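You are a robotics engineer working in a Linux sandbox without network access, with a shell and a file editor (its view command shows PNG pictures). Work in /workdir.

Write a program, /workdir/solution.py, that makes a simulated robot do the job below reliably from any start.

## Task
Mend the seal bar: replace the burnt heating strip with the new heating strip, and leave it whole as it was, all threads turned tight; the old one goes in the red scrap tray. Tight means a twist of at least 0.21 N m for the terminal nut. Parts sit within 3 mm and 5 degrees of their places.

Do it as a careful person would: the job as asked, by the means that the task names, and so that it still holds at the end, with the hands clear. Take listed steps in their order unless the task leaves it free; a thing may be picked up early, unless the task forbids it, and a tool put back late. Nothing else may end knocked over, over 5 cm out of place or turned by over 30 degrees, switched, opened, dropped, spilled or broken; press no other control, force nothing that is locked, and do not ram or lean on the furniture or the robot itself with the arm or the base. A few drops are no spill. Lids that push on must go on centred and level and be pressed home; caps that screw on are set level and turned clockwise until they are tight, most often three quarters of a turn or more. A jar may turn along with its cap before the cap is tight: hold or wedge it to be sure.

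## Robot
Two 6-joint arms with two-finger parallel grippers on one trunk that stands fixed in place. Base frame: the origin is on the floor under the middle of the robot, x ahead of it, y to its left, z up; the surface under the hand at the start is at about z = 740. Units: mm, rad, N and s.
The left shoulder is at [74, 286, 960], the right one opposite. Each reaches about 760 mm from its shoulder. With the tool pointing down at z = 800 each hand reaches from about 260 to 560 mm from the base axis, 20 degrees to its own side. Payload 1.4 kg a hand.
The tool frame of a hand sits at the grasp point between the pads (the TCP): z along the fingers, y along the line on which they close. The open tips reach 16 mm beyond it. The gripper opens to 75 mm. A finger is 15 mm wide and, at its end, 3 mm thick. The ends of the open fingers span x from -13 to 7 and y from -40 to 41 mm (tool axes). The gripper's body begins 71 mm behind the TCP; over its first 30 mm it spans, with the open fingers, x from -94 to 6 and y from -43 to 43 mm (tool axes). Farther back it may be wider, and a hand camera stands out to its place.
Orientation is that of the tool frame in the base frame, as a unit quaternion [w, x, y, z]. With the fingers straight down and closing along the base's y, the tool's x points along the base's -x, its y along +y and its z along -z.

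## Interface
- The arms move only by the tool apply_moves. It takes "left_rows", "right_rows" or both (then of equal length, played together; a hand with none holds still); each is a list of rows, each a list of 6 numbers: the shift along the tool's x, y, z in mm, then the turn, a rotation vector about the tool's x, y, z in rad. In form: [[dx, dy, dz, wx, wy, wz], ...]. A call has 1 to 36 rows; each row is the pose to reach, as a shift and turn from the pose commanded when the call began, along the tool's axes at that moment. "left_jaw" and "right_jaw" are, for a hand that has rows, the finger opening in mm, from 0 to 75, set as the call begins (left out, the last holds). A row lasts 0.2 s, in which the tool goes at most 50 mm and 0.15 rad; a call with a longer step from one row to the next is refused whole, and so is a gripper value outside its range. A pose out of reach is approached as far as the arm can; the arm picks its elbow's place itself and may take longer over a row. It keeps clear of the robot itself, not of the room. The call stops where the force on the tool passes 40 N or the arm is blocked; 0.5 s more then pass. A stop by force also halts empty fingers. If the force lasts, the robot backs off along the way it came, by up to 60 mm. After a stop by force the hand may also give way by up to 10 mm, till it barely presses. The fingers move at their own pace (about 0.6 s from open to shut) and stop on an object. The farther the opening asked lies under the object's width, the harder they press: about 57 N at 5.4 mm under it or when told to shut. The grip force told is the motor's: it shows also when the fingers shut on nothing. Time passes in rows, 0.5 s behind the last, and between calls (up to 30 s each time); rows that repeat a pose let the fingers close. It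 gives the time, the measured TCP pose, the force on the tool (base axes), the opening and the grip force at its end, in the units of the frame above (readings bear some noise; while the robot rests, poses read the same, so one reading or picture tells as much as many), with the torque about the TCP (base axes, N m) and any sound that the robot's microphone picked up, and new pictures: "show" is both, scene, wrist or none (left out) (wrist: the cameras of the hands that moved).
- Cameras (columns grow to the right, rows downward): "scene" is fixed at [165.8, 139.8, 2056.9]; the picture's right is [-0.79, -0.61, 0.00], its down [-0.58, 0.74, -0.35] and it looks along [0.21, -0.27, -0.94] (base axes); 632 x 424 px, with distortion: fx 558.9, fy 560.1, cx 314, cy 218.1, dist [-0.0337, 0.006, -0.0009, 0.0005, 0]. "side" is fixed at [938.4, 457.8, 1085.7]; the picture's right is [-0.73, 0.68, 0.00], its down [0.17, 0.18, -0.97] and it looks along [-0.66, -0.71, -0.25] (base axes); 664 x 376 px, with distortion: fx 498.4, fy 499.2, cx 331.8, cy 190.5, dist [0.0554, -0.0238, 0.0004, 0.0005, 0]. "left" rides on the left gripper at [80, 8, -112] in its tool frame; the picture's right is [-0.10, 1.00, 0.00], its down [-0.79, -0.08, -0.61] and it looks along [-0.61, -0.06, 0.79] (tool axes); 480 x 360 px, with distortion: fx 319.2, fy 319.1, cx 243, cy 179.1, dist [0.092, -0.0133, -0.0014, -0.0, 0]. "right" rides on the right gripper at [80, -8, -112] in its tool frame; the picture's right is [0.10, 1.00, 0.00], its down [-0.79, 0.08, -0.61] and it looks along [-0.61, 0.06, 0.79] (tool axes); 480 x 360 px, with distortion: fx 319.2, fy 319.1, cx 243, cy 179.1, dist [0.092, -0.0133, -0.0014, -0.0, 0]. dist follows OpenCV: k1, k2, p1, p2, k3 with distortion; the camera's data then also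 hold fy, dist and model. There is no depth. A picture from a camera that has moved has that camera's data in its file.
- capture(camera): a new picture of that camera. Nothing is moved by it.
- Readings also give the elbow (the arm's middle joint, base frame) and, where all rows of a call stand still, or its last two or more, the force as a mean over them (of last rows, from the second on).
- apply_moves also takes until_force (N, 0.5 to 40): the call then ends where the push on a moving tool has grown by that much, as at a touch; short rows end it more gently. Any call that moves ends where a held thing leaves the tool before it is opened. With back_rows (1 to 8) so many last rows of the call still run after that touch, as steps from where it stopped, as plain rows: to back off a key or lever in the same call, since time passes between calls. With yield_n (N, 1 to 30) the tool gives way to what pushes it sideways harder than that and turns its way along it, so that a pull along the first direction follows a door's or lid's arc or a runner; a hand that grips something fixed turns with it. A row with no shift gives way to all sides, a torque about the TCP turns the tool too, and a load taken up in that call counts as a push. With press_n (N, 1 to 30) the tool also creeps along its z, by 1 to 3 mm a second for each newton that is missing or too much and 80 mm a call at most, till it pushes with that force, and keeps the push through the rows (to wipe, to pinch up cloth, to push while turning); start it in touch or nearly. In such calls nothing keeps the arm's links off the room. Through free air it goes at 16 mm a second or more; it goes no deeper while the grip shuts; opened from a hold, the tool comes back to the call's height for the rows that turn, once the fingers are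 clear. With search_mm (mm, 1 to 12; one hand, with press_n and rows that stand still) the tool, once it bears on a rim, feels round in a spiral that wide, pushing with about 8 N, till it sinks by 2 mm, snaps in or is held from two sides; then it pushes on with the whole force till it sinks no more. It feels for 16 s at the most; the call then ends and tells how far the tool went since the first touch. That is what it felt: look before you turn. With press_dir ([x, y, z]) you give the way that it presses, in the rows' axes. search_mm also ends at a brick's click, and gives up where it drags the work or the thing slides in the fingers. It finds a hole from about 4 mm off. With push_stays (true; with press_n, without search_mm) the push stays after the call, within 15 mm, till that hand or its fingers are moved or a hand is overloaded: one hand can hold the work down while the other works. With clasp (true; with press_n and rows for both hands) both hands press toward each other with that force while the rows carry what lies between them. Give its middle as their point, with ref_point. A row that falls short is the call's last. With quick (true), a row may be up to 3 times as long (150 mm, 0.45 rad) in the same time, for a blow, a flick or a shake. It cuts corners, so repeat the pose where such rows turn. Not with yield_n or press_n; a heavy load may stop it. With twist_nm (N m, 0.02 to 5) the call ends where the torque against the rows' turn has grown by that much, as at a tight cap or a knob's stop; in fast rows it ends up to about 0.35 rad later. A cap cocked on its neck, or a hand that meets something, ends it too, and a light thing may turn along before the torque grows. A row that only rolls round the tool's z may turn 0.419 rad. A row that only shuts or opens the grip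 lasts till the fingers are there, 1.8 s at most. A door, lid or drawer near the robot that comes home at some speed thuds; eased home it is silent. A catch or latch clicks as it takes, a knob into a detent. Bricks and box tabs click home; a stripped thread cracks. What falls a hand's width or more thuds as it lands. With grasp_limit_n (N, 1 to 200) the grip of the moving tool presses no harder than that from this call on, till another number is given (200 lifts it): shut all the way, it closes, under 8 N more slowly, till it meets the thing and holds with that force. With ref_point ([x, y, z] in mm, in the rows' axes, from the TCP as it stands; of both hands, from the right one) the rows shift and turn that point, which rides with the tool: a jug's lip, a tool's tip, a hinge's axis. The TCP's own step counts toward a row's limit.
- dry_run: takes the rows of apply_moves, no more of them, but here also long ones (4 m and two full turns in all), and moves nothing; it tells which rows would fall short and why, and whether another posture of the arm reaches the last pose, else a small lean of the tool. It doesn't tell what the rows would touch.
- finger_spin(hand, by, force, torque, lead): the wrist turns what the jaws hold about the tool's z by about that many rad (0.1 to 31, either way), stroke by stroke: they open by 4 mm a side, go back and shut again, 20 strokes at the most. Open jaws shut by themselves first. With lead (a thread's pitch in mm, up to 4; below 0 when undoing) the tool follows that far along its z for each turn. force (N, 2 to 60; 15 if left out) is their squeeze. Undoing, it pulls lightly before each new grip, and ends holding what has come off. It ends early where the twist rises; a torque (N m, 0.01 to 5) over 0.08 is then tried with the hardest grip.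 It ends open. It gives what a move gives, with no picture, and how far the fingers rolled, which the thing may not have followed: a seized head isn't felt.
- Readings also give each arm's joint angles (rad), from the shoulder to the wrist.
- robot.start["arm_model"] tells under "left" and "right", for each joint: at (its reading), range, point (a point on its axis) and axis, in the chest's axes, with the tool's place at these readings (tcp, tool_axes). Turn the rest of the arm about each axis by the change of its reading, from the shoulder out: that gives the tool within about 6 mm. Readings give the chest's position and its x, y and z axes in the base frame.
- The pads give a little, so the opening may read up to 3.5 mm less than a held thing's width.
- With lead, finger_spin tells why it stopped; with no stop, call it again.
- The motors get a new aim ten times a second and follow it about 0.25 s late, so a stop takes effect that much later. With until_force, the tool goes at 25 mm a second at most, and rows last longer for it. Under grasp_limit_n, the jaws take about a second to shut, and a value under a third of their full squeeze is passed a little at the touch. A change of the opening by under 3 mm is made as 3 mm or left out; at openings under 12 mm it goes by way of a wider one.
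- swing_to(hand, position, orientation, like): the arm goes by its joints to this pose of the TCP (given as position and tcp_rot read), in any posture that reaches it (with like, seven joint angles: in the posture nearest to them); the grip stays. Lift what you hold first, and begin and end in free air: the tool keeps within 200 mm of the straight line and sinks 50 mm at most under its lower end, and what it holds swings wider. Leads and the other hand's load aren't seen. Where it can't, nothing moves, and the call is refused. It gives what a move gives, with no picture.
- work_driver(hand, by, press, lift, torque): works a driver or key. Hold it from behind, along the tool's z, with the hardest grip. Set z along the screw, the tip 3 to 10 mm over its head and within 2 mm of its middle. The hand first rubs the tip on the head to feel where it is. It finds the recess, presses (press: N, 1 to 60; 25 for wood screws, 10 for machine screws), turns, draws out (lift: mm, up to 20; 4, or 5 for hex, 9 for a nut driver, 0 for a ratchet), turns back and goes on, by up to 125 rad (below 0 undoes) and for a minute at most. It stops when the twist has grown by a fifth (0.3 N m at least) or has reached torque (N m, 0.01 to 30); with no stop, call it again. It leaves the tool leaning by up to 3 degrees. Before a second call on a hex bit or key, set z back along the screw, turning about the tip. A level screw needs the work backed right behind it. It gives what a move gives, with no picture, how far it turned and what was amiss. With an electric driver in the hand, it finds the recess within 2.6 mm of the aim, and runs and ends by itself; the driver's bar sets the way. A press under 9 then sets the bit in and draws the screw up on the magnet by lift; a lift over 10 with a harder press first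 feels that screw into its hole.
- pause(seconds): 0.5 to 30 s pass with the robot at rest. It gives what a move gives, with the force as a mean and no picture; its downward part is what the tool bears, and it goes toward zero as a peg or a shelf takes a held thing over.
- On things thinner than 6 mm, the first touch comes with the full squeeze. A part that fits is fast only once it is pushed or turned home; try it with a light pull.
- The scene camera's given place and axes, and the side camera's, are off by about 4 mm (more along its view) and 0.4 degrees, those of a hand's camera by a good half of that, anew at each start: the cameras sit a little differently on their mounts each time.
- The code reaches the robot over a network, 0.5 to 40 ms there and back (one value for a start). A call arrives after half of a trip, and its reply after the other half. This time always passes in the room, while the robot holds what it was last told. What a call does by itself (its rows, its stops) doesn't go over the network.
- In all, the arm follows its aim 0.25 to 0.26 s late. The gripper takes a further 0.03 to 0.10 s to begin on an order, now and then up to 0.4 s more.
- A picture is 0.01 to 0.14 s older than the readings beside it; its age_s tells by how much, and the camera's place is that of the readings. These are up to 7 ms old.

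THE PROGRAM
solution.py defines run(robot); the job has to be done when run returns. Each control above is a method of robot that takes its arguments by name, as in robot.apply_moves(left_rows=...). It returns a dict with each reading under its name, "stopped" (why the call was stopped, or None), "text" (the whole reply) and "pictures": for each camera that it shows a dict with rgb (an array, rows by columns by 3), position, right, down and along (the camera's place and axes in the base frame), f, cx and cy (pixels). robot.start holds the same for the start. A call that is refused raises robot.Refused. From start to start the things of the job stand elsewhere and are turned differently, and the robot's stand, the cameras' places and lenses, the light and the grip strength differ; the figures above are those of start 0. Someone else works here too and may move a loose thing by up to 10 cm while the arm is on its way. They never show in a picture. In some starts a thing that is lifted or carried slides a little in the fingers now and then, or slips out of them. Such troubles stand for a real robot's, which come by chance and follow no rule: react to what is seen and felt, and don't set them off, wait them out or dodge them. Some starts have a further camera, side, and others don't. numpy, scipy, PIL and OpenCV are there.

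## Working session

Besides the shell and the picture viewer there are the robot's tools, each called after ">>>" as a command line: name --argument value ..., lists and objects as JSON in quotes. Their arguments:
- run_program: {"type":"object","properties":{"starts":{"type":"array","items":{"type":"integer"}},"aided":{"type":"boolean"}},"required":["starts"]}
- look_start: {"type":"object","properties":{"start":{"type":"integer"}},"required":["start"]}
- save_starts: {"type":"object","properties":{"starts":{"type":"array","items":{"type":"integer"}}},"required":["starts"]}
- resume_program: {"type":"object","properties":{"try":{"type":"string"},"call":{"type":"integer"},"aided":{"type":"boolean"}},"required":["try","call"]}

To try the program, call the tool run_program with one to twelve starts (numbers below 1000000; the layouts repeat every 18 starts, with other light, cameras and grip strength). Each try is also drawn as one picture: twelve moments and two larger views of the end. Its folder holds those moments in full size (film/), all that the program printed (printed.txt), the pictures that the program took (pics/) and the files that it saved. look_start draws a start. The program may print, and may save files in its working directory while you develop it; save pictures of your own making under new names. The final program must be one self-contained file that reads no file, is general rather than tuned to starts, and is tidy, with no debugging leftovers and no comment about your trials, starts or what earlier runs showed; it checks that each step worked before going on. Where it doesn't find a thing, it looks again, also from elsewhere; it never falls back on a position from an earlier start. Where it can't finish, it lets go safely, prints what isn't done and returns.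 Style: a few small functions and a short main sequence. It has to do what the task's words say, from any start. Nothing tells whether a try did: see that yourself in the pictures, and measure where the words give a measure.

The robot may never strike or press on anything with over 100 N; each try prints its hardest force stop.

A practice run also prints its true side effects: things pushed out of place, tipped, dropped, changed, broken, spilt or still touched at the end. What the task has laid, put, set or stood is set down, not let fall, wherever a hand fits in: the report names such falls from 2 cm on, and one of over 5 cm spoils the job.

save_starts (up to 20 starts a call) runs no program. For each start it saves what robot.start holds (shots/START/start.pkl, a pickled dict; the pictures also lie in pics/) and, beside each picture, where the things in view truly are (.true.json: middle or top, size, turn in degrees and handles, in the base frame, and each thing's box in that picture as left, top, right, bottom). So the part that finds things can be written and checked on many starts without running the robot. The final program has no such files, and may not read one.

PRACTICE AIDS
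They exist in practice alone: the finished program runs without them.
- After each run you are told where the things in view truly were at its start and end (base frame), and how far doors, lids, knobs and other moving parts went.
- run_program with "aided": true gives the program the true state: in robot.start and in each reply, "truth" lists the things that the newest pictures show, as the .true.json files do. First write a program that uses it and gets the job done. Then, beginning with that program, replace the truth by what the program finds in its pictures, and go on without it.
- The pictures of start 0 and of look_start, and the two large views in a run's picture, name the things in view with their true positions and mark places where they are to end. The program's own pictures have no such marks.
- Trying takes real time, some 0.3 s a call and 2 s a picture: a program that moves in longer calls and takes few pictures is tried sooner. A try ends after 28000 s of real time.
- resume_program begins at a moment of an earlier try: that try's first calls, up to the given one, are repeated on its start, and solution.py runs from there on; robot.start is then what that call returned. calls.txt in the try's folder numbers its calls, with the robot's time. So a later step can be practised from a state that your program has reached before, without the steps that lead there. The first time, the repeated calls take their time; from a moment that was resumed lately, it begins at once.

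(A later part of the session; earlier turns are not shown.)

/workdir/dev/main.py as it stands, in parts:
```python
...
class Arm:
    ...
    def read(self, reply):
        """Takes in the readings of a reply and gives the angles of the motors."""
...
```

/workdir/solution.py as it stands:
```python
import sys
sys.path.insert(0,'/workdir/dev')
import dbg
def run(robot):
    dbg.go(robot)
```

```bash
cd /workdir && cp dev/main.py solution.py && wc -l solution.py && python -c "import ast;ast.parse(open('solution.py').read());print('ok')" && grep -nE "open\(|pickle|imwrite|\.save\(|truth|debug|dbg" solution.py; head -40 solution.py
```

```text
1617 solution.py
ok
"""Replaces the burnt heating strip of a seal bar.

Every part is known as a small solid model. The scene camera finds the parts roughly. The hand cameras then lay the
models' outlines on their pictures, which tells where a part is, how it sits in the fingers and how far the arm's own
readings are off. Poses are 4 x 4 matrices; lengths are in mm and angles in rad.
"""
from contextlib import suppress
from copy import copy
from itertools import chain, product

import cv2
import numpy as np
from numpy.linalg import inv, norm
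from scipy.linalg import block_diag
from scipy.ndimage import distance_transform_edt, label
from scipy.spatial import ConvexHull
from scipy.spatial.transform import Rotation

TABLE = 740.0       # height of the bench
STUD = 158.0        # the two studs stand this far from the middle of the bar
STUD_TOP = 65.0     # heights over the bench: the top of a stud,
SHANK = 54.0        # the shoulder under its thread
CARRY = 90.0        # and the level at which things are carried
CELL = 3.0          # grain of the map of the bench
MAP = np.mgrid[60:820:CELL, -640:500:CELL].transpose(1, 2, 0)
LEANS = np.radians([0, 12, 22, 30, 38, 45])    # of the hand at work,
TILTS = np.radians(np.linspace(-30, 48, 6))    # and when it turns a fallen part over
NUT_TURNS = 6.0     # turns between a tight nut and a free one, at 1 mm a turn
BESIDE = 5.5        # a part that sinks farther than this from a stud has missed it
ALOOF = 0.75        # a part between the fingers looks so much farther off than it is
FAINT = 0.2         # share of its outline by which a part counts as glimpsed,
SEEN = 0.33         # as seen
CLEAR = 0.47        # and as seen clearly
TIGHT = 0.38        # twist (N m) to be read at a tight nut, with the friction of the wrist,
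AMPLE = 0.46        # and the one at which to stop at once
ATTEMPTS = 8
BEAM = (185, 455, 880)    # the beam that bears the arms, with some room round it, ends at this x, y and z
DOWN = np.diag([-1.0, 1, -1, 1])    # the tool, pointing down
TAPS = [0.85 * k ** 0.5 * np.array([np.cos(2.4 * k), np.sin(2.4 * k)]) for k in range(28)]    # where to feel for a stud
```

>>> run_program --starts '[90000,90001,90002,90003,90004,90005,90006,90007,90010,90012,90013,90015]' --aided false

```text
start 90000: the program ran to its end; ended at 1236 s after 448 calls; force stops 0; side effects: none; picture: runs/082_start90000/film.png
truly, at the start (base frame, mm): new heating strip middle [526.0, -239.0, 756.0], turned -132.0 degrees; non-stick cover middle [439.0, -206.0, 775.0], turned -135.0 degrees; end clamp middle [546.0, -99.0, 787.0], turned -135.0 degrees; end clamp middle [333.0, -312.0, 787.0], turned 45.0 degrees; terminal nut middle [551.0, -94.0, 802.0], turned -135.0 degrees; terminal nut middle [327.0, -318.0, 802.0], turned -135.0 degrees; scrap top [377.0, -72.0, 744.0], turned -139.0 degrees; red scrap tray middle [377.0, -72.0, 752.0], turned -139.0 degrees; seal bar middle [439.0, -206.0, 775.0], turned -135.0 degrees; strip rest middle [544.0, -256.0, 747.0], turned -132.0 degrees; figure six type block middle [81.0, -503.0, 761.0], turned -135.0 degrees; figure eight type block middle [128.0, -549.0, 761.0], turned -135.0 degrees; leaflet middle [582.0, -495.0, 873.0], turned -142.0 degrees; figure seven type block middle [175.0, -596.0, 761.0], turned -135.0 degrees; type tray middle [87.0, -544.0, 746.0], turned -135.0 degrees; slash type block middle [46.0, -538.0, 761.0], turned -135.0 degrees
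truly, at the end (base frame, mm): new heating strip middle [439.0, -206.0, 778.0], turned -135.0 degrees; non-stick cover middle [440.0, -206.0, 775.0], turned -135.0 degrees; end clamp middle [546.0, -101.0, 787.0], turned -134.0 degrees; end clamp middle [332.0, -313.0, 787.0], turned 44.0 degrees; terminal nut middle [551.0, -95.0, 802.0], turned 139.0 degrees; terminal nut middle [327.0, -317.0, 802.0], turned 168.0 degrees; burnt heating strip middle [379.0, -72.0, 746.0], turned -139.0 degrees; scrap top [377.0, -72.0, 744.0], turned -139.0 degrees; figure six type block middle [81.0, -503.0, 761.0], turned -135.0 degrees; slash type block middle [46.0, -538.0, 761.0], turned -135.0 degrees; figure eight type block middle [128.0, -549.0, 761.0], turned -135.0 degrees; slash type block middle [-1.0, -491.0, 761.0], turned -135.0 degrees; figure two type block middle [93.0, -585.0, 761.0], turned -135.0 degrees; type tray middle [87.0, -544.0, 746.0], turned -135.0 degrees; figure seven type block middle [175.0, -596.0, 761.0], turned -135.0 degrees; figure four type block middle [139.0, -631.0, 761.0], turned -135.0 degrees

start 90001: the program ran to its end; ended at 1483 s after 605 calls; force stops 0; side effects: none; picture: runs/082_start90001/film.png
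truly, at the start (base frame, mm): new heating strip middle [451.0, -179.0, 756.0], turned -130.0 degrees; non-stick cover middle [439.0, -64.0, 775.0], turned -135.0 degrees; end clamp middle [546.0, 42.0, 787.0], turned -135.0 degrees; end clamp middle [333.0, -171.0, 787.0], turned 45.0 degrees; terminal nut middle [551.0, 47.0, 802.0], turned -135.0 degrees; terminal nut middle [327.0, -176.0, 802.0], turned -135.0 degrees; scrap top [342.0, 28.0, 744.0], turned -135.0 degrees; red scrap tray middle [342.0, 28.0, 752.0], turned -135.0 degrees; seal bar middle [439.0, -64.0, 775.0], turned -135.0 degrees; strip rest middle [470.0, -195.0, 747.0], turned -130.0 degrees; figure six type block middle [81.0, -361.0, 761.0], turned -135.0 degrees; figure eight type block middle [128.0, -408.0, 761.0], turned -135.0 degrees; figure seven type block middle [175.0, -455.0, 761.0], turned -135.0 degrees; leaflet middle [641.0, -307.0, 873.0], turned -131.0 degrees; type tray middle [87.0, -402.0, 746.0], turned -135.0 degrees; figure four type block middle [139.0, -490.0, 761.0], turned -135.0 degrees
truly, at the end (base frame, mm): new heating strip middle [439.0, -64.0, 778.0], turned -135.0 degrees; non-stick cover middle [440.0, -63.0, 775.0], turned -135.0 degrees; end clamp middle [546.0, 43.0, 787.0], turned -137.0 degrees; end clamp middle [332.0, -171.0, 787.0], turned 44.0 degrees; terminal nut middle [551.0, 48.0, 802.0], turned 166.0 degrees; terminal nut middle [327.0, -176.0, 802.0], turned 137.0 degrees; burnt heating strip middle [342.0, 29.0, 746.0], turned -136.0 degrees; scrap top [339.0, 31.0, 744.0], turned -136.0 degrees; figure four type block middle [139.0, -490.0, 761.0], turned -135.0 degrees; figure seven type block middle [175.0, -455.0, 761.0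], turned -135.0 degrees; figure eight type block middle [128.0, -408.0, 761.0], turned -135.0 degrees; type tray middle [87.0, -402.0, 746.0], turned -135.0 degrees; figure six type block middle [81.0, -361.0, 761.0], turned -135.0 degrees; type holder middle [-98.0, -588.0, 761.0], turned -135.0 degrees; clamp frame middle [4.0, -690.0, 750.0], turned -135.0 degrees; leaflet middle [145.0, -831.0, 873.0], turned -135.0 degrees
the cover is not midway between the studs
the cover is not midway between the studs
the cover is not midway between the studs
the clamp has turned under the nut

start 90002: the program ran to its end; ended at 1337 s after 495 calls; force stops 0; side effects: none; picture: runs/082_start90002/film.png
truly, at the start (base frame, mm): new heating strip middle [434.0, -194.0, 756.0], turned -136.0 degrees; non-stick cover middle [368.0, -135.0, 775.0], turned -135.0 degrees; end clamp middle [475.0, -29.0, 787.0], turned -135.0 degrees; end clamp middle [262.0, -242.0, 787.0], turned 45.0 degrees; terminal nut middle [480.0, -23.0, 802.0], turned -135.0 degrees; terminal nut middle [257.0, -247.0, 802.0], turned -135.0 degrees; scrap top [300.0, -38.0, 744.0], turned -140.0 degrees; seal bar middle [368.0, -135.0, 775.0], turned -135.0 degrees; red scrap tray middle [300.0, -38.0, 752.0], turned -140.0 degrees; strip rest middle [452.0, -212.0, 747.0], turned -136.0 degrees; leaflet middle [638.0, -306.0, 873.0], turned -145.0 degrees; figure seven type block middle [104.0, -525.0, 761.0], turned -135.0 degrees
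truly, at the end (base frame, mm): new heating strip middle [368.0, -135.0, 778.0], turned -135.0 degrees; non-stick cover middle [368.0, -135.0, 775.0], turned -135.0 degrees; end clamp middle [475.0, -30.0, 787.0], turned -137.0 degrees; end clamp middle [262.0, -242.0, 787.0], turned 45.0 degrees; terminal nut middle [481.0, -24.0, 802.0], turned 132.0 degrees; terminal nut middle [256.0, -247.0, 802.0], turned 171.0 degrees; burnt heating strip middle [302.0, -38.0, 746.0], turned -140.0 degrees; scrap top [298.0, -36.0, 744.0], turned -139.0 degrees; figure eight type block middle [57.0, -479.0, 761.0], turned -135.0 degrees; figure seven type block middle [104.0, -525.0, 761.0], turned -135.0 degrees; figure two type block middle [22.0, -514.0, 761.0], turned -135.0 degrees; figure four type block middle [68.0, -561.0, 761.0], turned -135.0 degrees; slash type block middle [-25.0, -467.0, 761.0], turned -135.0 degrees; type tray middle [16.0, -473.0, 746.0], turned -135.0 degrees; type holder middle [-169.0, -658.0, 761.0], turned -135.0 degrees; clamp frame middle [-67.0, -761.0, 750.0], turned -135.0 degrees
stopped in row 5 (right hand): the held thing left the tool; the commanded pose is now the measured one
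the cover has slid under its clamps

start 90003: the program ran to its end; ended at 1284 s after 474 calls; force stops 0; side effects: none; picture: runs/082_start90003/film.png
truly, at the start (base frame, mm): new heating strip middle [423.0, -275.0, 756.0], turned -139.0 degrees; non-stick cover middle [368.0, -206.0, 775.0], turned -135.0 degrees; end clamp middle [475.0, -99.0, 787.0], turned -135.0 degrees; end clamp middle [262.0, -312.0, 787.0], turned 45.0 degrees; terminal nut middle [480.0, -94.0, 802.0], turned -135.0 degrees; terminal nut middle [257.0, -317.0, 802.0], turned -135.0 degrees; scrap top [294.0, -117.0, 744.0], turned -142.0 degrees; seal bar middle [368.0, -206.0, 775.0], turned -135.0 degrees; red scrap tray middle [294.0, -117.0, 752.0], turned -142.0 degrees; strip rest middle [440.0, -294.0, 747.0], turned -139.0 degrees; leaflet middle [585.0, -421.0, 873.0], turned -137.0 degrees; figure six type block middle [11.0, -503.0, 761.0], turned -135.0 degrees; figure seven type block middle [104.0, -596.0, 761.0], turned -135.0 degrees; type tray middle [16.0, -544.0, 746.0], turned -135.0 degrees
truly, at the end (base frame, mm): new heating strip middle [369.0, -206.0, 778.0], turned -135.0 degrees; non-stick cover middle [369.0, -207.0, 775.0], turned -135.0 degrees; end clamp middle [476.0, -99.0, 787.0], turned -135.0 degrees; end clamp middle [262.0, -313.0, 787.0], turned 44.0 degrees; terminal nut middle [481.0, -94.0, 802.0], turned 142.0 degrees; terminal nut middle [256.0, -317.0, 802.0], turned 105.0 degrees; burnt heating strip middle [298.0, -116.0, 746.0], turned -143.0 degrees; scrap top [294.0, -117.0, 744.0], turned -142.0 degrees; figure eight type block middle [57.0, -549.0, 761.0], turned -135.0 degrees; figure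 six type block middle [11.0, -503.0, 761.0], turned -135.0 degrees; figure seven type block middle [104.0, -596.0, 761.0], turned -135.0 degrees; figure two type block middle [22.0, -585.0, 761.0], turned -135.0 degrees; slash type block middle [-25.0, -538.0, 761.0], turned -135.0 degrees; type tray middle [16.0, -544.0, 746.0], turned -135.0 degrees; figure four type block middle [69.0, -631.0, 761.0], turned -135.0 degrees; slash type block middle [-71.0, -491.0, 761.0], turned -135.0 degrees
stopped in row 6 (right hand): the held thing left the tool; the commanded pose is now the measured one
stopped in row 8 (right hand): the held thing left the tool; the commanded pose is now the measured one

start 90004: the program ran to its end; ended at 1237 s after 452 calls; force stops 0; side effects: none; picture: runs/082_start90004/film.png
truly, at the start (base frame, mm): new heating strip middle [443.0, -176.0, 756.0], turned -134.0 degrees; non-stick cover middle [368.0, -135.0, 775.0], turned -135.0 degrees; end clamp middle [475.0, -29.0, 787.0], turned -135.0 degrees; end clamp middle [262.0, -242.0, 787.0], turned 45.0 degrees; terminal nut middle [480.0, -23.0, 802.0], turned -135.0 degrees; terminal nut middle [257.0, -247.0, 802.0], turned -135.0 degrees; burnt heating strip middle [368.0, -135.0, 778.0], turned -135.0 degrees; scrap top [215.0, -108.0, 744.0], turned -142.0 degrees; seal bar middle [368.0, -135.0, 775.0], turned -135.0 degrees; strip rest middle [461.0, -194.0, 747.0], turned -134.0 degrees; red scrap tray middle [215.0, -108.0, 752.0], turned -142.0 degrees; leaflet middle [606.0, -345.0, 873.0], turned -132.0 degrees; figure eight type block middle [57.0, -479.0, 761.0], turned -135.0 degrees; figure seven type block middle [104.0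, -525.0, 761.0], turned -135.0 degrees
truly, at the end (base frame, mm): new heating strip middle [368.0, -135.0, 778.0], turned -135.0 degrees; non-stick cover middle [368.0, -135.0, 775.0], turned -135.0 degrees; end clamp middle [474.0, -29.0, 787.0], turned -136.0 degrees; end clamp middle [261.0, -243.0, 787.0], turned 45.0 degrees; terminal nut middle [480.0, -24.0, 802.0], turned 139.0 degrees; terminal nut middle [256.0, -247.0, 802.0], turned 169.0 degrees; burnt heating strip middle [218.0, -108.0, 746.0], turned -143.0 degrees; scrap top [215.0, -108.0, 744.0], turned -142.0 degrees; figure eight type block middle [57.0, -479.0, 761.0], turned -135.0 degrees; figure seven type block middle [104.0, -525.0, 761.0], turned -135.0 degrees; figure two type block middle [22.0, -514.0, 761.0], turned -135.0 degrees; figure four type block middle [68.0, -561.0, 761.0], turned -135.0 degrees; type tray middle [16.0, -473.0, 746.0], turned -135.0 degrees; frame nut middle [-155.0, -460.0, 748.0], turned 45.0 degrees; type holder middle [-169.0, -658.0, 761.0], turned -135.0 degrees; clamp frame middle [-67.0, -761.0, 750.0], turned -135.0 degrees

start 90005: the program ran to its end; ended at 1420 s after 560 calls; force stops 0; side effects: none; picture: runs/082_start90005/film.png
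truly, at the start (base frame, mm): new heating strip middle [436.0, 104.0, 756.0], turned -92.0 degrees; non-stick cover middle [356.0, 115.0, 775.0], turned -90.0 degrees; end clamp middle [356.0, 265.0, 787.0], turned -90.0 degrees; end clamp middle [356.0, -35.0, 787.0], turned 90.0 degrees; terminal nut middle [356.0, 273.0, 802.0], turned -90.0 degrees; terminal nut middle [356.0, -43.0, 802.0], turned -90.0 degrees; burnt heating strip middle [356.0, 115.0, 778.0], turned -90.0 degrees; scrap top [238.0, -4.0, 744.0], turned -79.0 degrees; slash type block middle [313.0, -398.0, 761.0], turned -90.0 degrees; figure six type block middle [313.0, -348.0, 761.0], turned -90.0 degrees; slash type block middle [247.0, -398.0, 761.0], turned -90.0 degrees; dash type block middle [247.0, -348.0, 761.0], turned -90.0 degrees; figure two type block middle [379.0, -398.0, 761.0], turned -90.0 degrees; figure eight type block middle [379.0, -348.0, 761.0], turned -90.0 degrees; type tray middle [346.0, -373.0, 746.0], turned -90.0 degrees; figure four type block middle [445.0, -398.0, 761.0], turned -90.0 degrees
truly, at the end (base frame, mm): new heating strip middle [356.0, 114.0, 778.0], turned -90.0 degrees; non-stick cover middle [356.0, 115.0, 775.0], turned -90.0 degrees; end clamp middle [356.0, 266.0, 787.0], turned -91.0 degrees; end clamp middle [356.0, -37.0, 787.0], turned 90.0 degrees; terminal nut middle [356.0, 272.0, 802.0], turned 62.0 degrees; terminal nut middle [355.0, -44.0, 802.0], turned -157.0 degrees; burnt heating strip middle [238.0, -1.0, 746.0], turned -79.0 degrees; scrap top [236.0, -4.0, 744.0], turned -80.0 degrees; frame nut middle [216.0, -485.0, 748.0], turned 90.0 degrees; slash type block middle [247.0, -398.0, 761.0], turned -90.0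 degrees; dash type block middle [247.0, -348.0, 761.0], turned -90.0 degrees; seal bar middle [356.0, 114.0, 775.0], turned -90.0 degrees; slash type block middle [313.0, -398.0, 761.0], turned -90.0 degrees; figure six type block middle [313.0, -348.0, 761.0], turned -90.0 degrees; type tray middle [346.0, -373.0, 746.0], turned -90.0 degrees; strip rest middle [461.0, 104.0, 747.0], turned -92.0 degrees
the cover is not midway between the studs
the cover is not midway between the studs
the cover is not midway between the studs

start 90006: the program ran to its end; ended at 1989 s after 728 calls; force stops 0; side effects: sb bar was pushed out of place; picture: runs/082_start90006/film.png
truly, at the start (base frame, mm): new heating strip middle [537.0, -245.0, 756.0], turned -132.0 degrees; non-stick cover middle [510.0, -135.0, 775.0], turned -135.0 degrees; end clamp middle [616.0, -29.0, 787.0], turned -135.0 degrees; end clamp middle [403.0, -242.0, 787.0], turned 45.0 degrees; terminal nut middle [622.0, -23.0, 802.0], turned -135.0 degrees; terminal nut middle [398.0, -247.0, 802.0], turned -135.0 degrees; scrap top [457.0, 7.0, 744.0], turned -137.0 degrees; seal bar middle [510.0, -135.0, 775.0], turned -135.0 degrees; strip rest middle [556.0, -261.0, 747.0], turned -132.0 degrees; red scrap tray middle [457.0, 7.0, 752.0], turned -137.0 degrees; figure six type block middle [152.0, -432.0, 761.0], turned -135.0 degrees; dash type block middle [105.0, -385.0, 761.0], turned -135.0 degrees; figure eight type block middle [199.0, -479.0, 761.0], turned -135.0 degrees; type tray middle [158.0, -473.0, 746.0], turned -135.0 degrees; figure seven type block middle [245.0, -525.0, 761.0], turned -135.0 degrees; slash type block middle [117.0, -467.0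, 761.0], turned -135.0 degrees
truly, at the end (base frame, mm): new heating strip middle [262.0, -181.0, 774.0], turned 124.0 degrees; non-stick cover middle [262.0, -183.0, 771.0], turned 124.0 degrees; end clamp middle [346.0, -307.0, 783.0], turned 125.0 degrees; end clamp middle [173.0, -57.0, 783.0], turned -90.0 degrees; terminal nut middle [350.0, -312.0, 798.0], turned -91.0 degrees; terminal nut middle [174.0, -50.0, 804.0], turned -72.0 degrees; burnt heating strip middle [461.0, 8.0, 746.0], turned -136.0 degrees; scrap top [460.0, 9.0, 744.0], turned -137.0 degrees; slash type block middle [117.0, -467.0, 761.0], turned -135.0 degrees; figure two type block middle [163.0, -514.0, 761.0], turned -135.0 degrees; figure six type block middle [152.0, -432.0, 761.0], turned -135.0 degrees; dash type block middle [105.0, -385.0, 761.0], turned -135.0 degrees; figure eight type block middle [199.0, -479.0, 761.0], turned -135.0 degrees; type tray middle [158.0, -473.0, 746.0], turned -135.0 degrees; figure four type block middle [210.0, -561.0, 761.0], turned -135.0 degrees; figure seven type block middle [245.0, -525.0, 761.0], turned -135.0 degrees
stopped in row 7 (right hand): the held thing left the tool; the commanded pose is now the measured one
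the terminal nut does not go on
the terminal nut is not seen at its place
the terminal nut does not go on
the terminal nut is not seen at its place
the terminal nut is not seen at its place
the terminal nut is not seen at its place
the terminal nut is not seen at its place
giving up after 8 attempts; not done: put a nut back, tighten it, check the cover

start 90007: the program ran to its end; ended at 1213 s after 453 calls; force stops 0; side effects: none; picture: runs/082_start90007/film.png
truly, at the start (base frame, mm): new heating strip middle [416.0, -196.0, 756.0], turned -134.0 degrees; non-stick cover middle [368.0, -135.0, 775.0], turned -135.0 degrees; end clamp middle [475.0, -29.0, 787.0], turned -135.0 degrees; end clamp middle [262.0, -242.0, 787.0], turned 45.0 degrees; terminal nut middle [480.0, -23.0, 802.0], turned -135.0 degrees; terminal nut middle [257.0, -247.0, 802.0], turned -135.0 degrees; scrap top [362.0, 19.0, 744.0], turned -142.0 degrees; seal bar middle [368.0, -135.0, 775.0], turned -135.0 degrees; red scrap tray middle [362.0, 19.0, 752.0], turned -142.0 degrees; strip rest middle [434.0, -214.0, 747.0], turned -134.0 degrees; leaflet middle [622.0, -306.0, 873.0], turned -130.0 degrees; figure eight type block middle [57.0, -479.0, 761.0], turned -135.0 degrees; figure seven type block middle [104.0, -525.0, 761.0], turned -135.0 degrees
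truly, at the end (base frame, mm): new heating strip middle [368.0, -136.0, 778.0], turned -135.0 degrees; non-stick cover middle [368.0, -135.0, 775.0], turned -135.0 degrees; end clamp middle [475.0, -29.0, 787.0], turned -134.0 degrees; end clamp middle [261.0, -243.0, 787.0], turned 45.0 degrees; terminal nut middle [480.0, -24.0, 802.0], turned -98.0 degrees; terminal nut middle [256.0, -247.0, 802.0], turned 169.0 degrees; burnt heating strip middle [362.0, 19.0, 746.0], turned -142.0 degrees; scrap top [362.0, 19.0, 744.0], turned -142.0 degrees; figure eight type block middle [57.0, -479.0, 761.0], turned -135.0 degrees; figure seven type block middle [104.0, -525.0, 761.0], turned -135.0 degrees; figure two type block middle [22.0, -514.0, 761.0], turned -135.0 degrees; figure four type block middle [68.0, -561.0, 761.0], turned -135.0 degrees; type tray middle [16.0, -473.0, 746.0], turned -135.0 degrees; frame nut middle [-155.0, -460.0, 748.0], turned 45.0 degrees; type holder middle [-169.0, -658.0, 761.0], turned -135.0 degrees; red scrap tray middle [362.0, 19.0, 752.0], turned -142.0 degrees

start 90010: the program ran to its end; ended at 1358 s after 507 calls; force stops 0; side effects: none; picture: runs/082_start90010/film.png
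truly, at the start (base frame, mm): new heating strip middle [484.0, 62.0, 756.0], turned -90.0 degrees; non-stick cover middle [406.0, -35.0, 775.0], turned -90.0 degrees; end clamp middle [406.0, 116.0, 787.0], turned -90.0 degrees; end clamp middle [406.0, -185.0, 787.0], turned 90.0 degrees; terminal nut middle [406.0, 123.0, 802.0], turned -90.0 degrees; terminal nut middle [406.0, -193.0, 802.0], turned -90.0 degrees; scrap top [296.0, -75.0, 744.0], turned -90.0 degrees; dash type block middle [297.0, -498.0, 761.0], turned -90.0 degrees; figure six type block middle [363.0, -498.0, 761.0], turned -90.0 degrees; slash type block middle [297.0, -548.0, 761.0], turned -90.0 degrees; slash type block middle [363.0, -548.0, 761.0], turned -90.0 degrees; figure eight type block middle [429.0, -498.0, 761.0], turned -90.0 degrees; type tray middle [396.0, -523.0, 746.0], turned -90.0 degrees; figure two type block middle [429.0, -548.0, 761.0], turned -90.0 degrees; frame nut middle [266.0, -635.0, 748.0], turned 90.0 degrees; figure seven type block middle [495.0, -498.0, 761.0], turned -90.0 degrees
truly, at the end (base frame, mm): new heating strip middle [406.0, -35.0, 778.0], turned -90.0 degrees; non-stick cover middle [406.0, -36.0, 775.0], turned -90.0 degrees; end clamp middle [407.0, 115.0, 787.0], turned -87.0 degrees; end clamp middle [406.0, -186.0, 787.0], turned 90.0 degrees; terminal nut middle [406.0, 123.0, 802.0], turned -147.0 degrees; terminal nut middle [406.0, -193.0, 802.0], turned -160.0 degrees; burnt heating strip middle [295.0, -74.0, 746.0], turned -90.0 degrees; scrap top [296.0, -75.0, 744.0], turned -90.0 degrees; dash type block middle [297.0, -498.0, 761.0], turned -90.0 degrees; slash type block middle [297.0, -548.0, 761.0], turned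 -90.0 degrees; frame nut middle [266.0, -635.0, 748.0], turned 90.0 degrees; figure six type block middle [363.0, -498.0, 761.0], turned -90.0 degrees; slash type block middle [363.0, -548.0, 761.0], turned -90.0 degrees; type tray middle [396.0, -523.0, 746.0], turned -90.0 degrees; figure eight type block middle [429.0, -498.0, 761.0], turned -90.0 degrees; figure two type block middle [429.0, -548.0, 761.0], turned -90.0 degrees
the clamp has turned under the nut

start 90012: the program ran to its end; ended at 1445 s after 555 calls; force stops 0; side effects: none; picture: runs/082_start90012/film.png
truly, at the start (base frame, mm): new heating strip middle [603.0, 47.0, 756.0], turned -78.0 degrees; non-stick cover middle [506.0, -35.0, 775.0], turned -90.0 degrees; end clamp middle [506.0, 116.0, 787.0], turned -90.0 degrees; end clamp middle [506.0, -185.0, 787.0], turned 90.0 degrees; terminal nut middle [506.0, 123.0, 802.0], turned -90.0 degrees; terminal nut middle [506.0, -193.0, 802.0], turned -90.0 degrees; burnt heating strip middle [506.0, -35.0, 778.0], turned -90.0 degrees; scrap top [370.0, -81.0, 744.0], turned -90.0 degrees; dash type block middle [397.0, -498.0, 761.0], turned -90.0 degrees; slash type block middle [397.0, -548.0, 761.0], turned -90.0 degrees; figure six type block middle [463.0, -498.0, 761.0], turned -90.0 degrees; slash type block middle [463.0, -548.0, 761.0], turned -90.0 degrees; frame nut middle [366.0, -635.0, 748.0], turned 90.0 degrees; type tray middle [496.0, -523.0, 746.0], turned -90.0 degrees; figure eight type block middle [529.0, -498.0, 761.0], turned -90.0 degrees; figure two type block middle [529.0, -548.0, 761.0], turned -90.0 degrees
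truly, at the end (base frame, mm): new heating strip middle [507.0, -35.0, 778.0], turned -90.0 degrees; non-stick cover middle [507.0, -34.0, 775.0], turned -90.0 degrees; end clamp middle [506.0, 116.0, 787.0], turned -91.0 degrees; end clamp middle [505.0, -186.0, 787.0], turned 91.0 degrees; terminal nut middle [506.0, 123.0, 802.0], turned -150.0 degrees; terminal nut middle [506.0, -193.0, 802.0], turned -154.0 degrees; burnt heating strip middle [373.0, -82.0, 746.0], turned -90.0 degrees; scrap top [376.0, -80.0, 744.0], turned -91.0 degrees; dash type block middle [397.0, -498.0, 761.0], turned -90.0 degrees; slash type block middle [397.0, -548.0, 761.0], turned -90.0 degrees; frame nut middle [366.0, -635.0, 748.0], turned 90.0 degrees
the clamp has turned under the nut
the clamp has turned under the nut

start 90013: the program ran to its end; ended at 1275 s after 467 calls; force stops 0; side effects: none; picture: runs/082_start90013/film.png
truly, at the start (base frame, mm): new heating strip middle [494.0, -194.0, 756.0], turned -137.0 degrees; non-stick cover middle [439.0, -135.0, 775.0], turned -135.0 degrees; end clamp middle [546.0, -29.0, 787.0], turned -135.0 degrees; end clamp middle [333.0, -242.0, 787.0], turned 45.0 degrees; terminal nut middle [551.0, -23.0, 802.0], turned -135.0 degrees; terminal nut middle [327.0, -247.0, 802.0], turned -135.0 degrees; burnt heating strip middle [439.0, -135.0, 778.0], turned -135.0 degrees; scrap top [316.0, -110.0, 744.0], turned -131.0 degrees; red scrap tray middle [316.0, -110.0, 752.0], turned -131.0 degrees; seal bar middle [439.0, -135.0, 775.0], turned -135.0 degrees; strip rest middle [511.0, -213.0, 747.0], turned -137.0 degrees; leaflet middle [601.0, -418.0, 873.0], turned -125.0 degrees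; figure seven type block middle [175.0, -525.0, 761.0], turned -135.0 degrees; type tray middle [87.0, -473.0, 746.0], turned -135.0 degrees; figure four type block middle [139.0, -561.0, 761.0], turned -135.0 degrees
truly, at the end (base frame, mm): new heating strip middle [438.0, -135.0, 778.0], turned -135.0 degrees; non-stick cover middle [438.0, -135.0, 775.0], turned -135.0 degrees; end clamp middle [544.0, -29.0, 787.0], turned -136.0 degrees; end clamp middle [332.0, -242.0, 787.0], turned 45.0 degrees; terminal nut middle [550.0, -24.0, 802.0], turned 122.0 degrees; terminal nut middle [327.0, -247.0, 802.0], turned 91.0 degrees; burnt heating strip middle [314.0, -110.0, 746.0], turned -131.0 degrees; scrap top [314.0, -108.0, 744.0], turned -131.0 degrees; figure two type block middle [93.0, -514.0, 761.0], turned -135.0 degrees; figure eight type block middle [128.0, -479.0, 761.0], turned -135.0 degrees; slash type block middle [46.0, -467.0, 761.0], turned -135.0 degrees; figure four type block middle [139.0, -561.0, 761.0], turned -135.0 degrees; figure seven type block middle [175.0, -525.0, 761.0], turned -135.0 degrees; type tray middle [87.0, -473.0, 746.0], turned -135.0 degrees; type holder middle [-98.0, -658.0, 761.0], turned -135.0 degrees; clamp frame middle [4.0, -761.0, 750.0], turned -135.0 degrees

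start 90015: the program ran to its end; ended at 1478 s after 589 calls; force stops 0; side effects: none; picture: runs/082_start90015/film.png
truly, at the start (base frame, mm): new heating strip middle [596.0, -240.0, 756.0], turned -127.0 degrees; non-stick cover middle [474.0, -171.0, 775.0], turned -135.0 degrees; end clamp middle [581.0, -64.0, 787.0], turned -135.0 degrees; end clamp middle [368.0, -277.0, 787.0], turned 45.0 degrees; terminal nut middle [586.0, -59.0, 802.0], turned -135.0 degrees; terminal nut middle [363.0, -282.0, 802.0], turned -135.0 degrees; scrap top [456.0, -1.0, 744.0], turned -130.0 degrees; seal bar middle [474.0, -171.0, 775.0], turned -135.0 degrees; red scrap tray middle [456.0, -1.0, 752.0], turned -130.0 degrees; strip rest middle [616.0, -255.0, 747.0], turned -127.0 degrees; figure six type block middle [117.0, -467.0, 761.0], turned -135.0 degrees; dash type block middle [70.0, -421.0, 761.0], turned -135.0 degrees; figure eight type block middle [163.0, -514.0, 761.0], turned -135.0 degrees; figure seven type block middle [210.0, -561.0, 761.0], turned -135.0 degrees; type tray middle [122.0, -508.0, 746.0], turned -135.0 degrees; slash type block middle [81.0, -503.0, 761.0], turned -135.0 degrees
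truly, at the end (base frame, mm): new heating strip middle [474.0, -171.0, 778.0], turned -135.0 degrees; non-stick cover middle [474.0, -171.0, 775.0], turned -135.0 degrees; end clamp middle [581.0, -64.0, 787.0], turned -135.0 degrees; end clamp middle [367.0, -277.0, 787.0], turned 45.0 degrees; terminal nut middle [586.0, -59.0, 802.0], turned 22.0 degrees; terminal nut middle [362.0, -282.0, 802.0], turned 174.0 degrees; burnt heating strip middle [460.0, -4.0, 746.0], turned -129.0 degrees; scrap top [460.0, -4.0, 744.0], turned -129.0 degrees; slash type block middle [81.0, -503.0, 761.0], turned -135.0 degrees; figure six type block middle [117.0, -467.0, 761.0], turned -135.0 degrees; slash type block middle [35.0, -456.0, 761.0], turned -135.0 degrees; dash type block middle [70.0, -421.0, 761.0], turned -135.0 degrees; figure two type block middle [128.0, -549.0, 761.0], turned -135.0 degrees; figure eight type block middle [163.0, -514.0, 761.0], turned -135.0 degrees; type tray middle [122.0, -508.0, 746.0], turned -135.0 degrees; figure four type block middle [175.0, -596.0, 761.0], turned -135.0 degrees
the nut has not come tight
the clamp has turned under the nut
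the clamp has turned under the nut
```

View /workdir/runs/082_start90006/film.png

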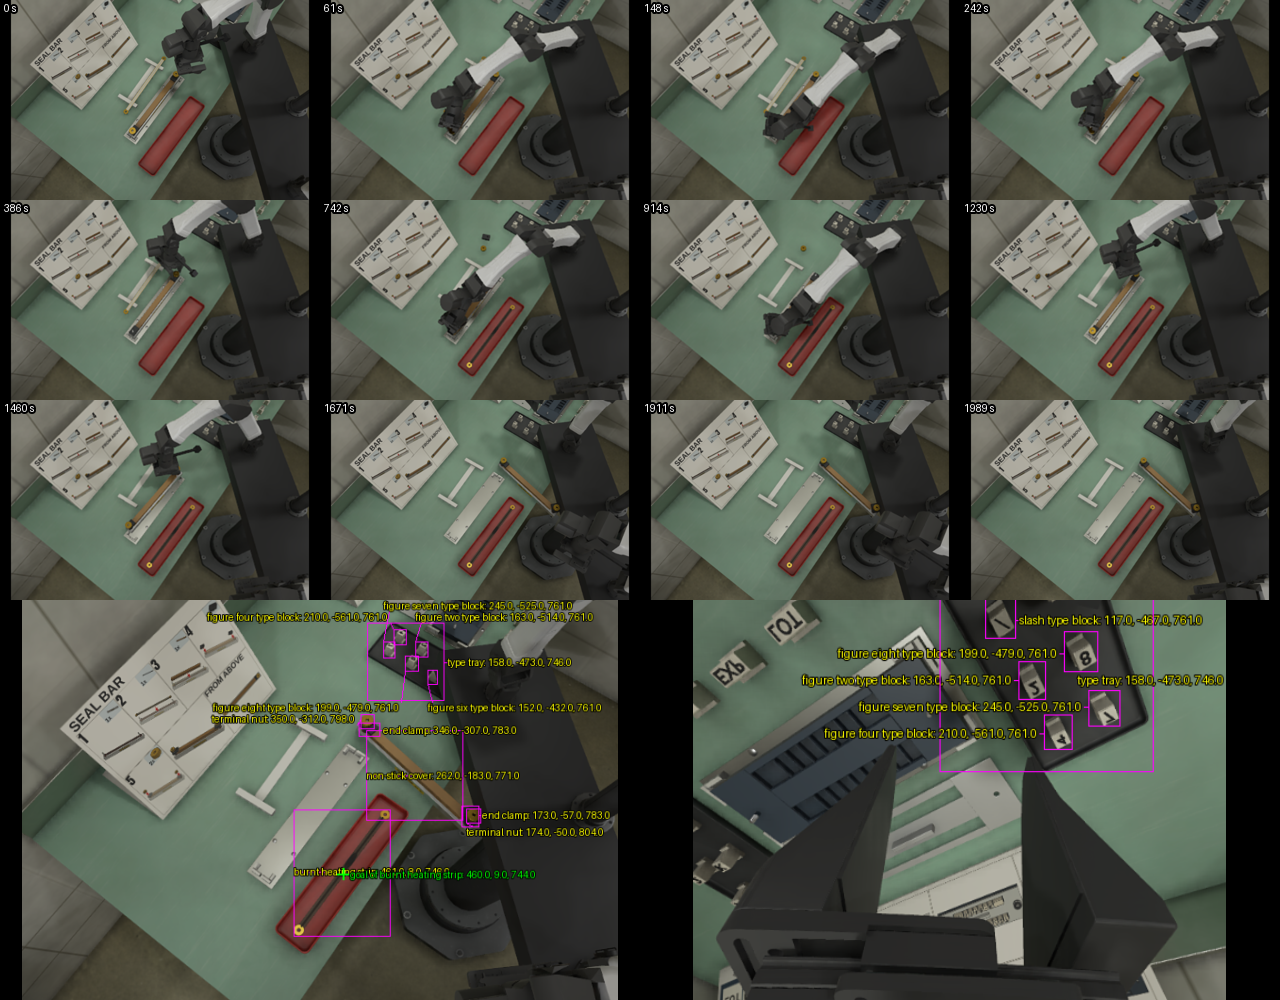

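```bash
cd /workdir && ls runs/082_start90006 | head; ls runs/082_start90006/pics | wc -l; wc -l runs/082_start90006/calls.txt; cat runs/082_start90006/printed.txt; grep -n "scene" runs/082_start90006/calls.txt | cut -c1-120 | head -80
```

```text
calls.txt
film
film.png
pics
printed.txt
solution.py
328
728 runs/082_start90006/calls.txt
stopped in row 7 (right hand): the held thing left the tool; the commanded pose is now the measured one
the terminal nut does not go on
the terminal nut is not seen at its place
the terminal nut does not go on
the terminal nut is not seen at its place
the terminal nut is not seen at its place
the terminal nut is not seen at its place
the terminal nut is not seen at its place
giving up after 8 attempts; not done: put a nut back, tighten it, check the cover
```

```bash
cd /workdir && awk '{print}' runs/082_start90006/calls.txt | sed -n 405,640p | cut -c1-170
```

```text
405 966.2 s apply_moves
406 969.7 s apply_moves
407 974.4 s apply_moves
408 977.8 s apply_moves
409 981.4 s apply_moves
410 984.7 s apply_moves
411 987.9 s apply_moves
412 991.2 s apply_moves
413 995.2 s apply_moves
414 998.6 s apply_moves
415 1002.9 s apply_moves
416 1006.5 s apply_moves
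417 1010.5 s apply_moves
418 1014.0 s apply_moves
419 1018.4 s apply_moves
420 1021.7 s apply_moves
421 1025.8 s apply_moves
422 1029.3 s apply_moves
423 1032.9 s apply_moves
424 1036.4 s apply_moves
425 1040.3 s apply_moves
426 1043.7 s apply_moves
427 1047.6 s apply_moves
428 1051.0 s apply_moves
429 1055.6 s apply_moves
430 1058.9 s apply_moves
431 1062.9 s apply_moves
432 1066.3 s apply_moves
433 1070.5 s apply_moves
434 1071.3 s apply_moves
435 1072.1 s apply_moves
436 1072.8 s apply_moves
437 1073.6 s apply_moves
438 1074.3 s apply_moves
439 1075.0 s apply_moves
440 1078.2 s apply_moves
441 1080.4 s apply_moves
442 1081.1 s apply_moves
443 1081.9 s apply_moves
444 1082.6 s apply_moves
445 1083.3 s apply_moves
446 1084.1 s apply_moves
447 1084.8 s apply_moves
448 1086.7 s apply_moves
449 1086.8 s capture
450 1090.3 s apply_moves
451 1094.9 s apply_moves
452 1094.9 s capture
453 1096.4 s apply_moves
454 1096.5 s capture
455 1098.0 s apply_moves
456 1099.3 s apply_moves
457 1102.5 s apply_moves
458 1102.5 s capture
459 1104.4 s apply_moves
460 1104.4 s capture
461 1106.2 s apply_moves
462 1106.2 s capture
463 1109.0 s apply_moves
464 1110.9 s apply_moves
465 1112.9 s apply_moves
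466 1114.6 s apply_moves
467 1116.3 s apply_moves
468 1118.1 s apply_moves
469 1119.8 s apply_moves
470 1121.6 s apply_moves
471 1123.5 s apply_moves
472 1125.5 s apply_moves
473 1127.4 s apply_moves
474 1129.4 s apply_moves
475 1131.3 s apply_moves
476 1133.5 s apply_moves
477 1135.4 s apply_moves
478 1137.3 s apply_moves
479 1139.3 s apply_moves
480 1141.2 s apply_moves
481 1143.2 s apply_moves
482 1145.3 s apply_moves
483 1147.3 s apply_moves
484 1149.2 s apply_moves
485 1151.2 s apply_moves
486 1153.2 s apply_moves
487 1154.6 s apply_moves
488 1155.5 s apply_moves
489 1159.7 s apply_moves
490 1159.7 s capture
491 1164.3 s apply_moves
492 1166.2 s apply_moves
493 1166.2 s capture
494 1197.6 s apply_moves
495 1197.6 s capture
496 1229.5 s apply_moves
497 1229.5 s capture
498 1231.4 s apply_moves
499 1231.4 s capture
500 1233.5 s apply_moves
501 1234.8 s apply_moves
502 1236.5 s apply_moves
503 1236.5 s capture
504 1238.5 s apply_moves
505 1238.5 s capture
506 1240.9 s apply_moves
507 1240.9 s capture
508 1244.0 s apply_moves
509 1246.0 s apply_moves
510 1247.7 s apply_moves
511 1249.5 s apply_moves
512 1251.2 s apply_moves
513 1253.0 s apply_moves
514 1254.7 s apply_moves
515 1256.5 s apply_moves
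516 1258.4 s apply_moves
517 1260.3 s apply_moves
518 1262.3 s apply_moves
519 1264.2 s apply_moves
520 1266.2 s apply_moves
521 1268.1 s apply_moves
522 1270.0 s apply_moves
523 1272.0 s apply_moves
524 1273.9 s apply_moves
525 1275.9 s apply_moves
526 1277.8 s apply_moves
527 1279.8 s apply_moves
528 1281.7 s apply_moves
529 1283.6 s apply_moves
530 1285.6 s apply_moves
531 1287.5 s apply_moves
532 1289.5 s apply_moves
533 1291.4 s apply_moves
534 1293.4 s apply_moves
535 1295.5 s apply_moves
536 1297.7 s apply_moves
537 1298.6 s apply_moves
538 1299.5 s apply_moves
539 1300.7 s apply_moves
540 1300.7 s capture
541 1302.7 s apply_moves
542 1304.8 s apply_moves
543 1305.6 s apply_moves
544 1307.5 s apply_moves
545 1307.5 s capture
546 1309.9 s apply_moves
547 1313.9 s apply_moves
548 1313.9 s capture
549 1318.7 s apply_moves
550 1321.4 s apply_moves
551 1321.4 s capture
552 1353.5 s apply_moves
553 1353.6 s capture
554 1385.7 s apply_moves
555 1385.7 s capture
556 1388.1 s apply_moves
557 1388.1 s capture
558 1390.6 s apply_moves
559 1391.9 s apply_moves
560 1393.3 s apply_moves
561 1393.3 s capture
562 1395.4 s apply_moves
563 1395.4 s capture
564 1397.3 s apply_moves
565 1397.3 s capture
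566 1400.2 s apply_moves
567 1402.1 s apply_moves
568 1403.9 s apply_moves
569 1405.6 s apply_moves
570 1407.4 s apply_moves
571 1409.1 s apply_moves
572 1410.8 s apply_moves
573 1412.6 s apply_moves
574 1414.5 s apply_moves
575 1416.5 s apply_moves
576 1418.5 s apply_moves
577 1420.5 s apply_moves
578 1422.4 s apply_moves
579 1424.4 s apply_moves
580 1426.3 s apply_moves
581 1428.2 s apply_moves
582 1430.2 s apply_moves
583 1432.1 s apply_moves
584 1434.1 s apply_moves
585 1436.0 s apply_moves
586 1438.0 s apply_moves
587 1439.9 s apply_moves
588 1441.8 s apply_moves
589 1443.8 s apply_moves
590 1445.7 s apply_moves
591 1447.7 s apply_moves
592 1449.6 s apply_moves
593 1451.8 s apply_moves
594 1453.9 s apply_moves
595 1454.8 s apply_moves
596 1456.0 s apply_moves
597 1457.1 s apply_moves
598 1457.1 s capture
599 1459.6 s apply_moves
600 1461.9 s apply_moves
601 1462.7 s apply_moves
602 1464.6 s apply_moves
603 1464.6 s capture
604 1469.9 s apply_moves
605 1469.9 s capture
606 1474.3 s apply_moves
607 1477.8 s apply_moves
608 1477.8 s capture
609 1504.6 s apply_moves
610 1506.7 s apply_moves
611 1506.7 s capture
612 1539.5 s apply_moves
613 1539.5 s capture
614 1571.0 s apply_moves
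615 1571.0 s capture
616 1603.2 s apply_moves
617 1603.2 s capture
618 1605.1 s apply_moves
619 1605.1 s capture
620 1607.5 s apply_moves
621 1608.9 s apply_moves
622 1610.8 s apply_moves
623 1610.8 s capture
624 1616.3 s apply_moves
625 1617.4 s apply_moves
626 1617.5 s capture
627 1620.2 s apply_moves
628 1624.2 s apply_moves
629 1624.9 s apply_moves
630 1626.9 s apply_moves
631 1627.7 s apply_moves
632 1631.3 s apply_moves
633 1631.3 s capture
634 1640.1 s apply_moves
635 1643.9 s apply_moves
636 1643.9 s capture
637 1648.0 s apply_moves
638 1650.1 s apply_moves
639 1650.2 s capture
640 1659.1 s apply_moves
```

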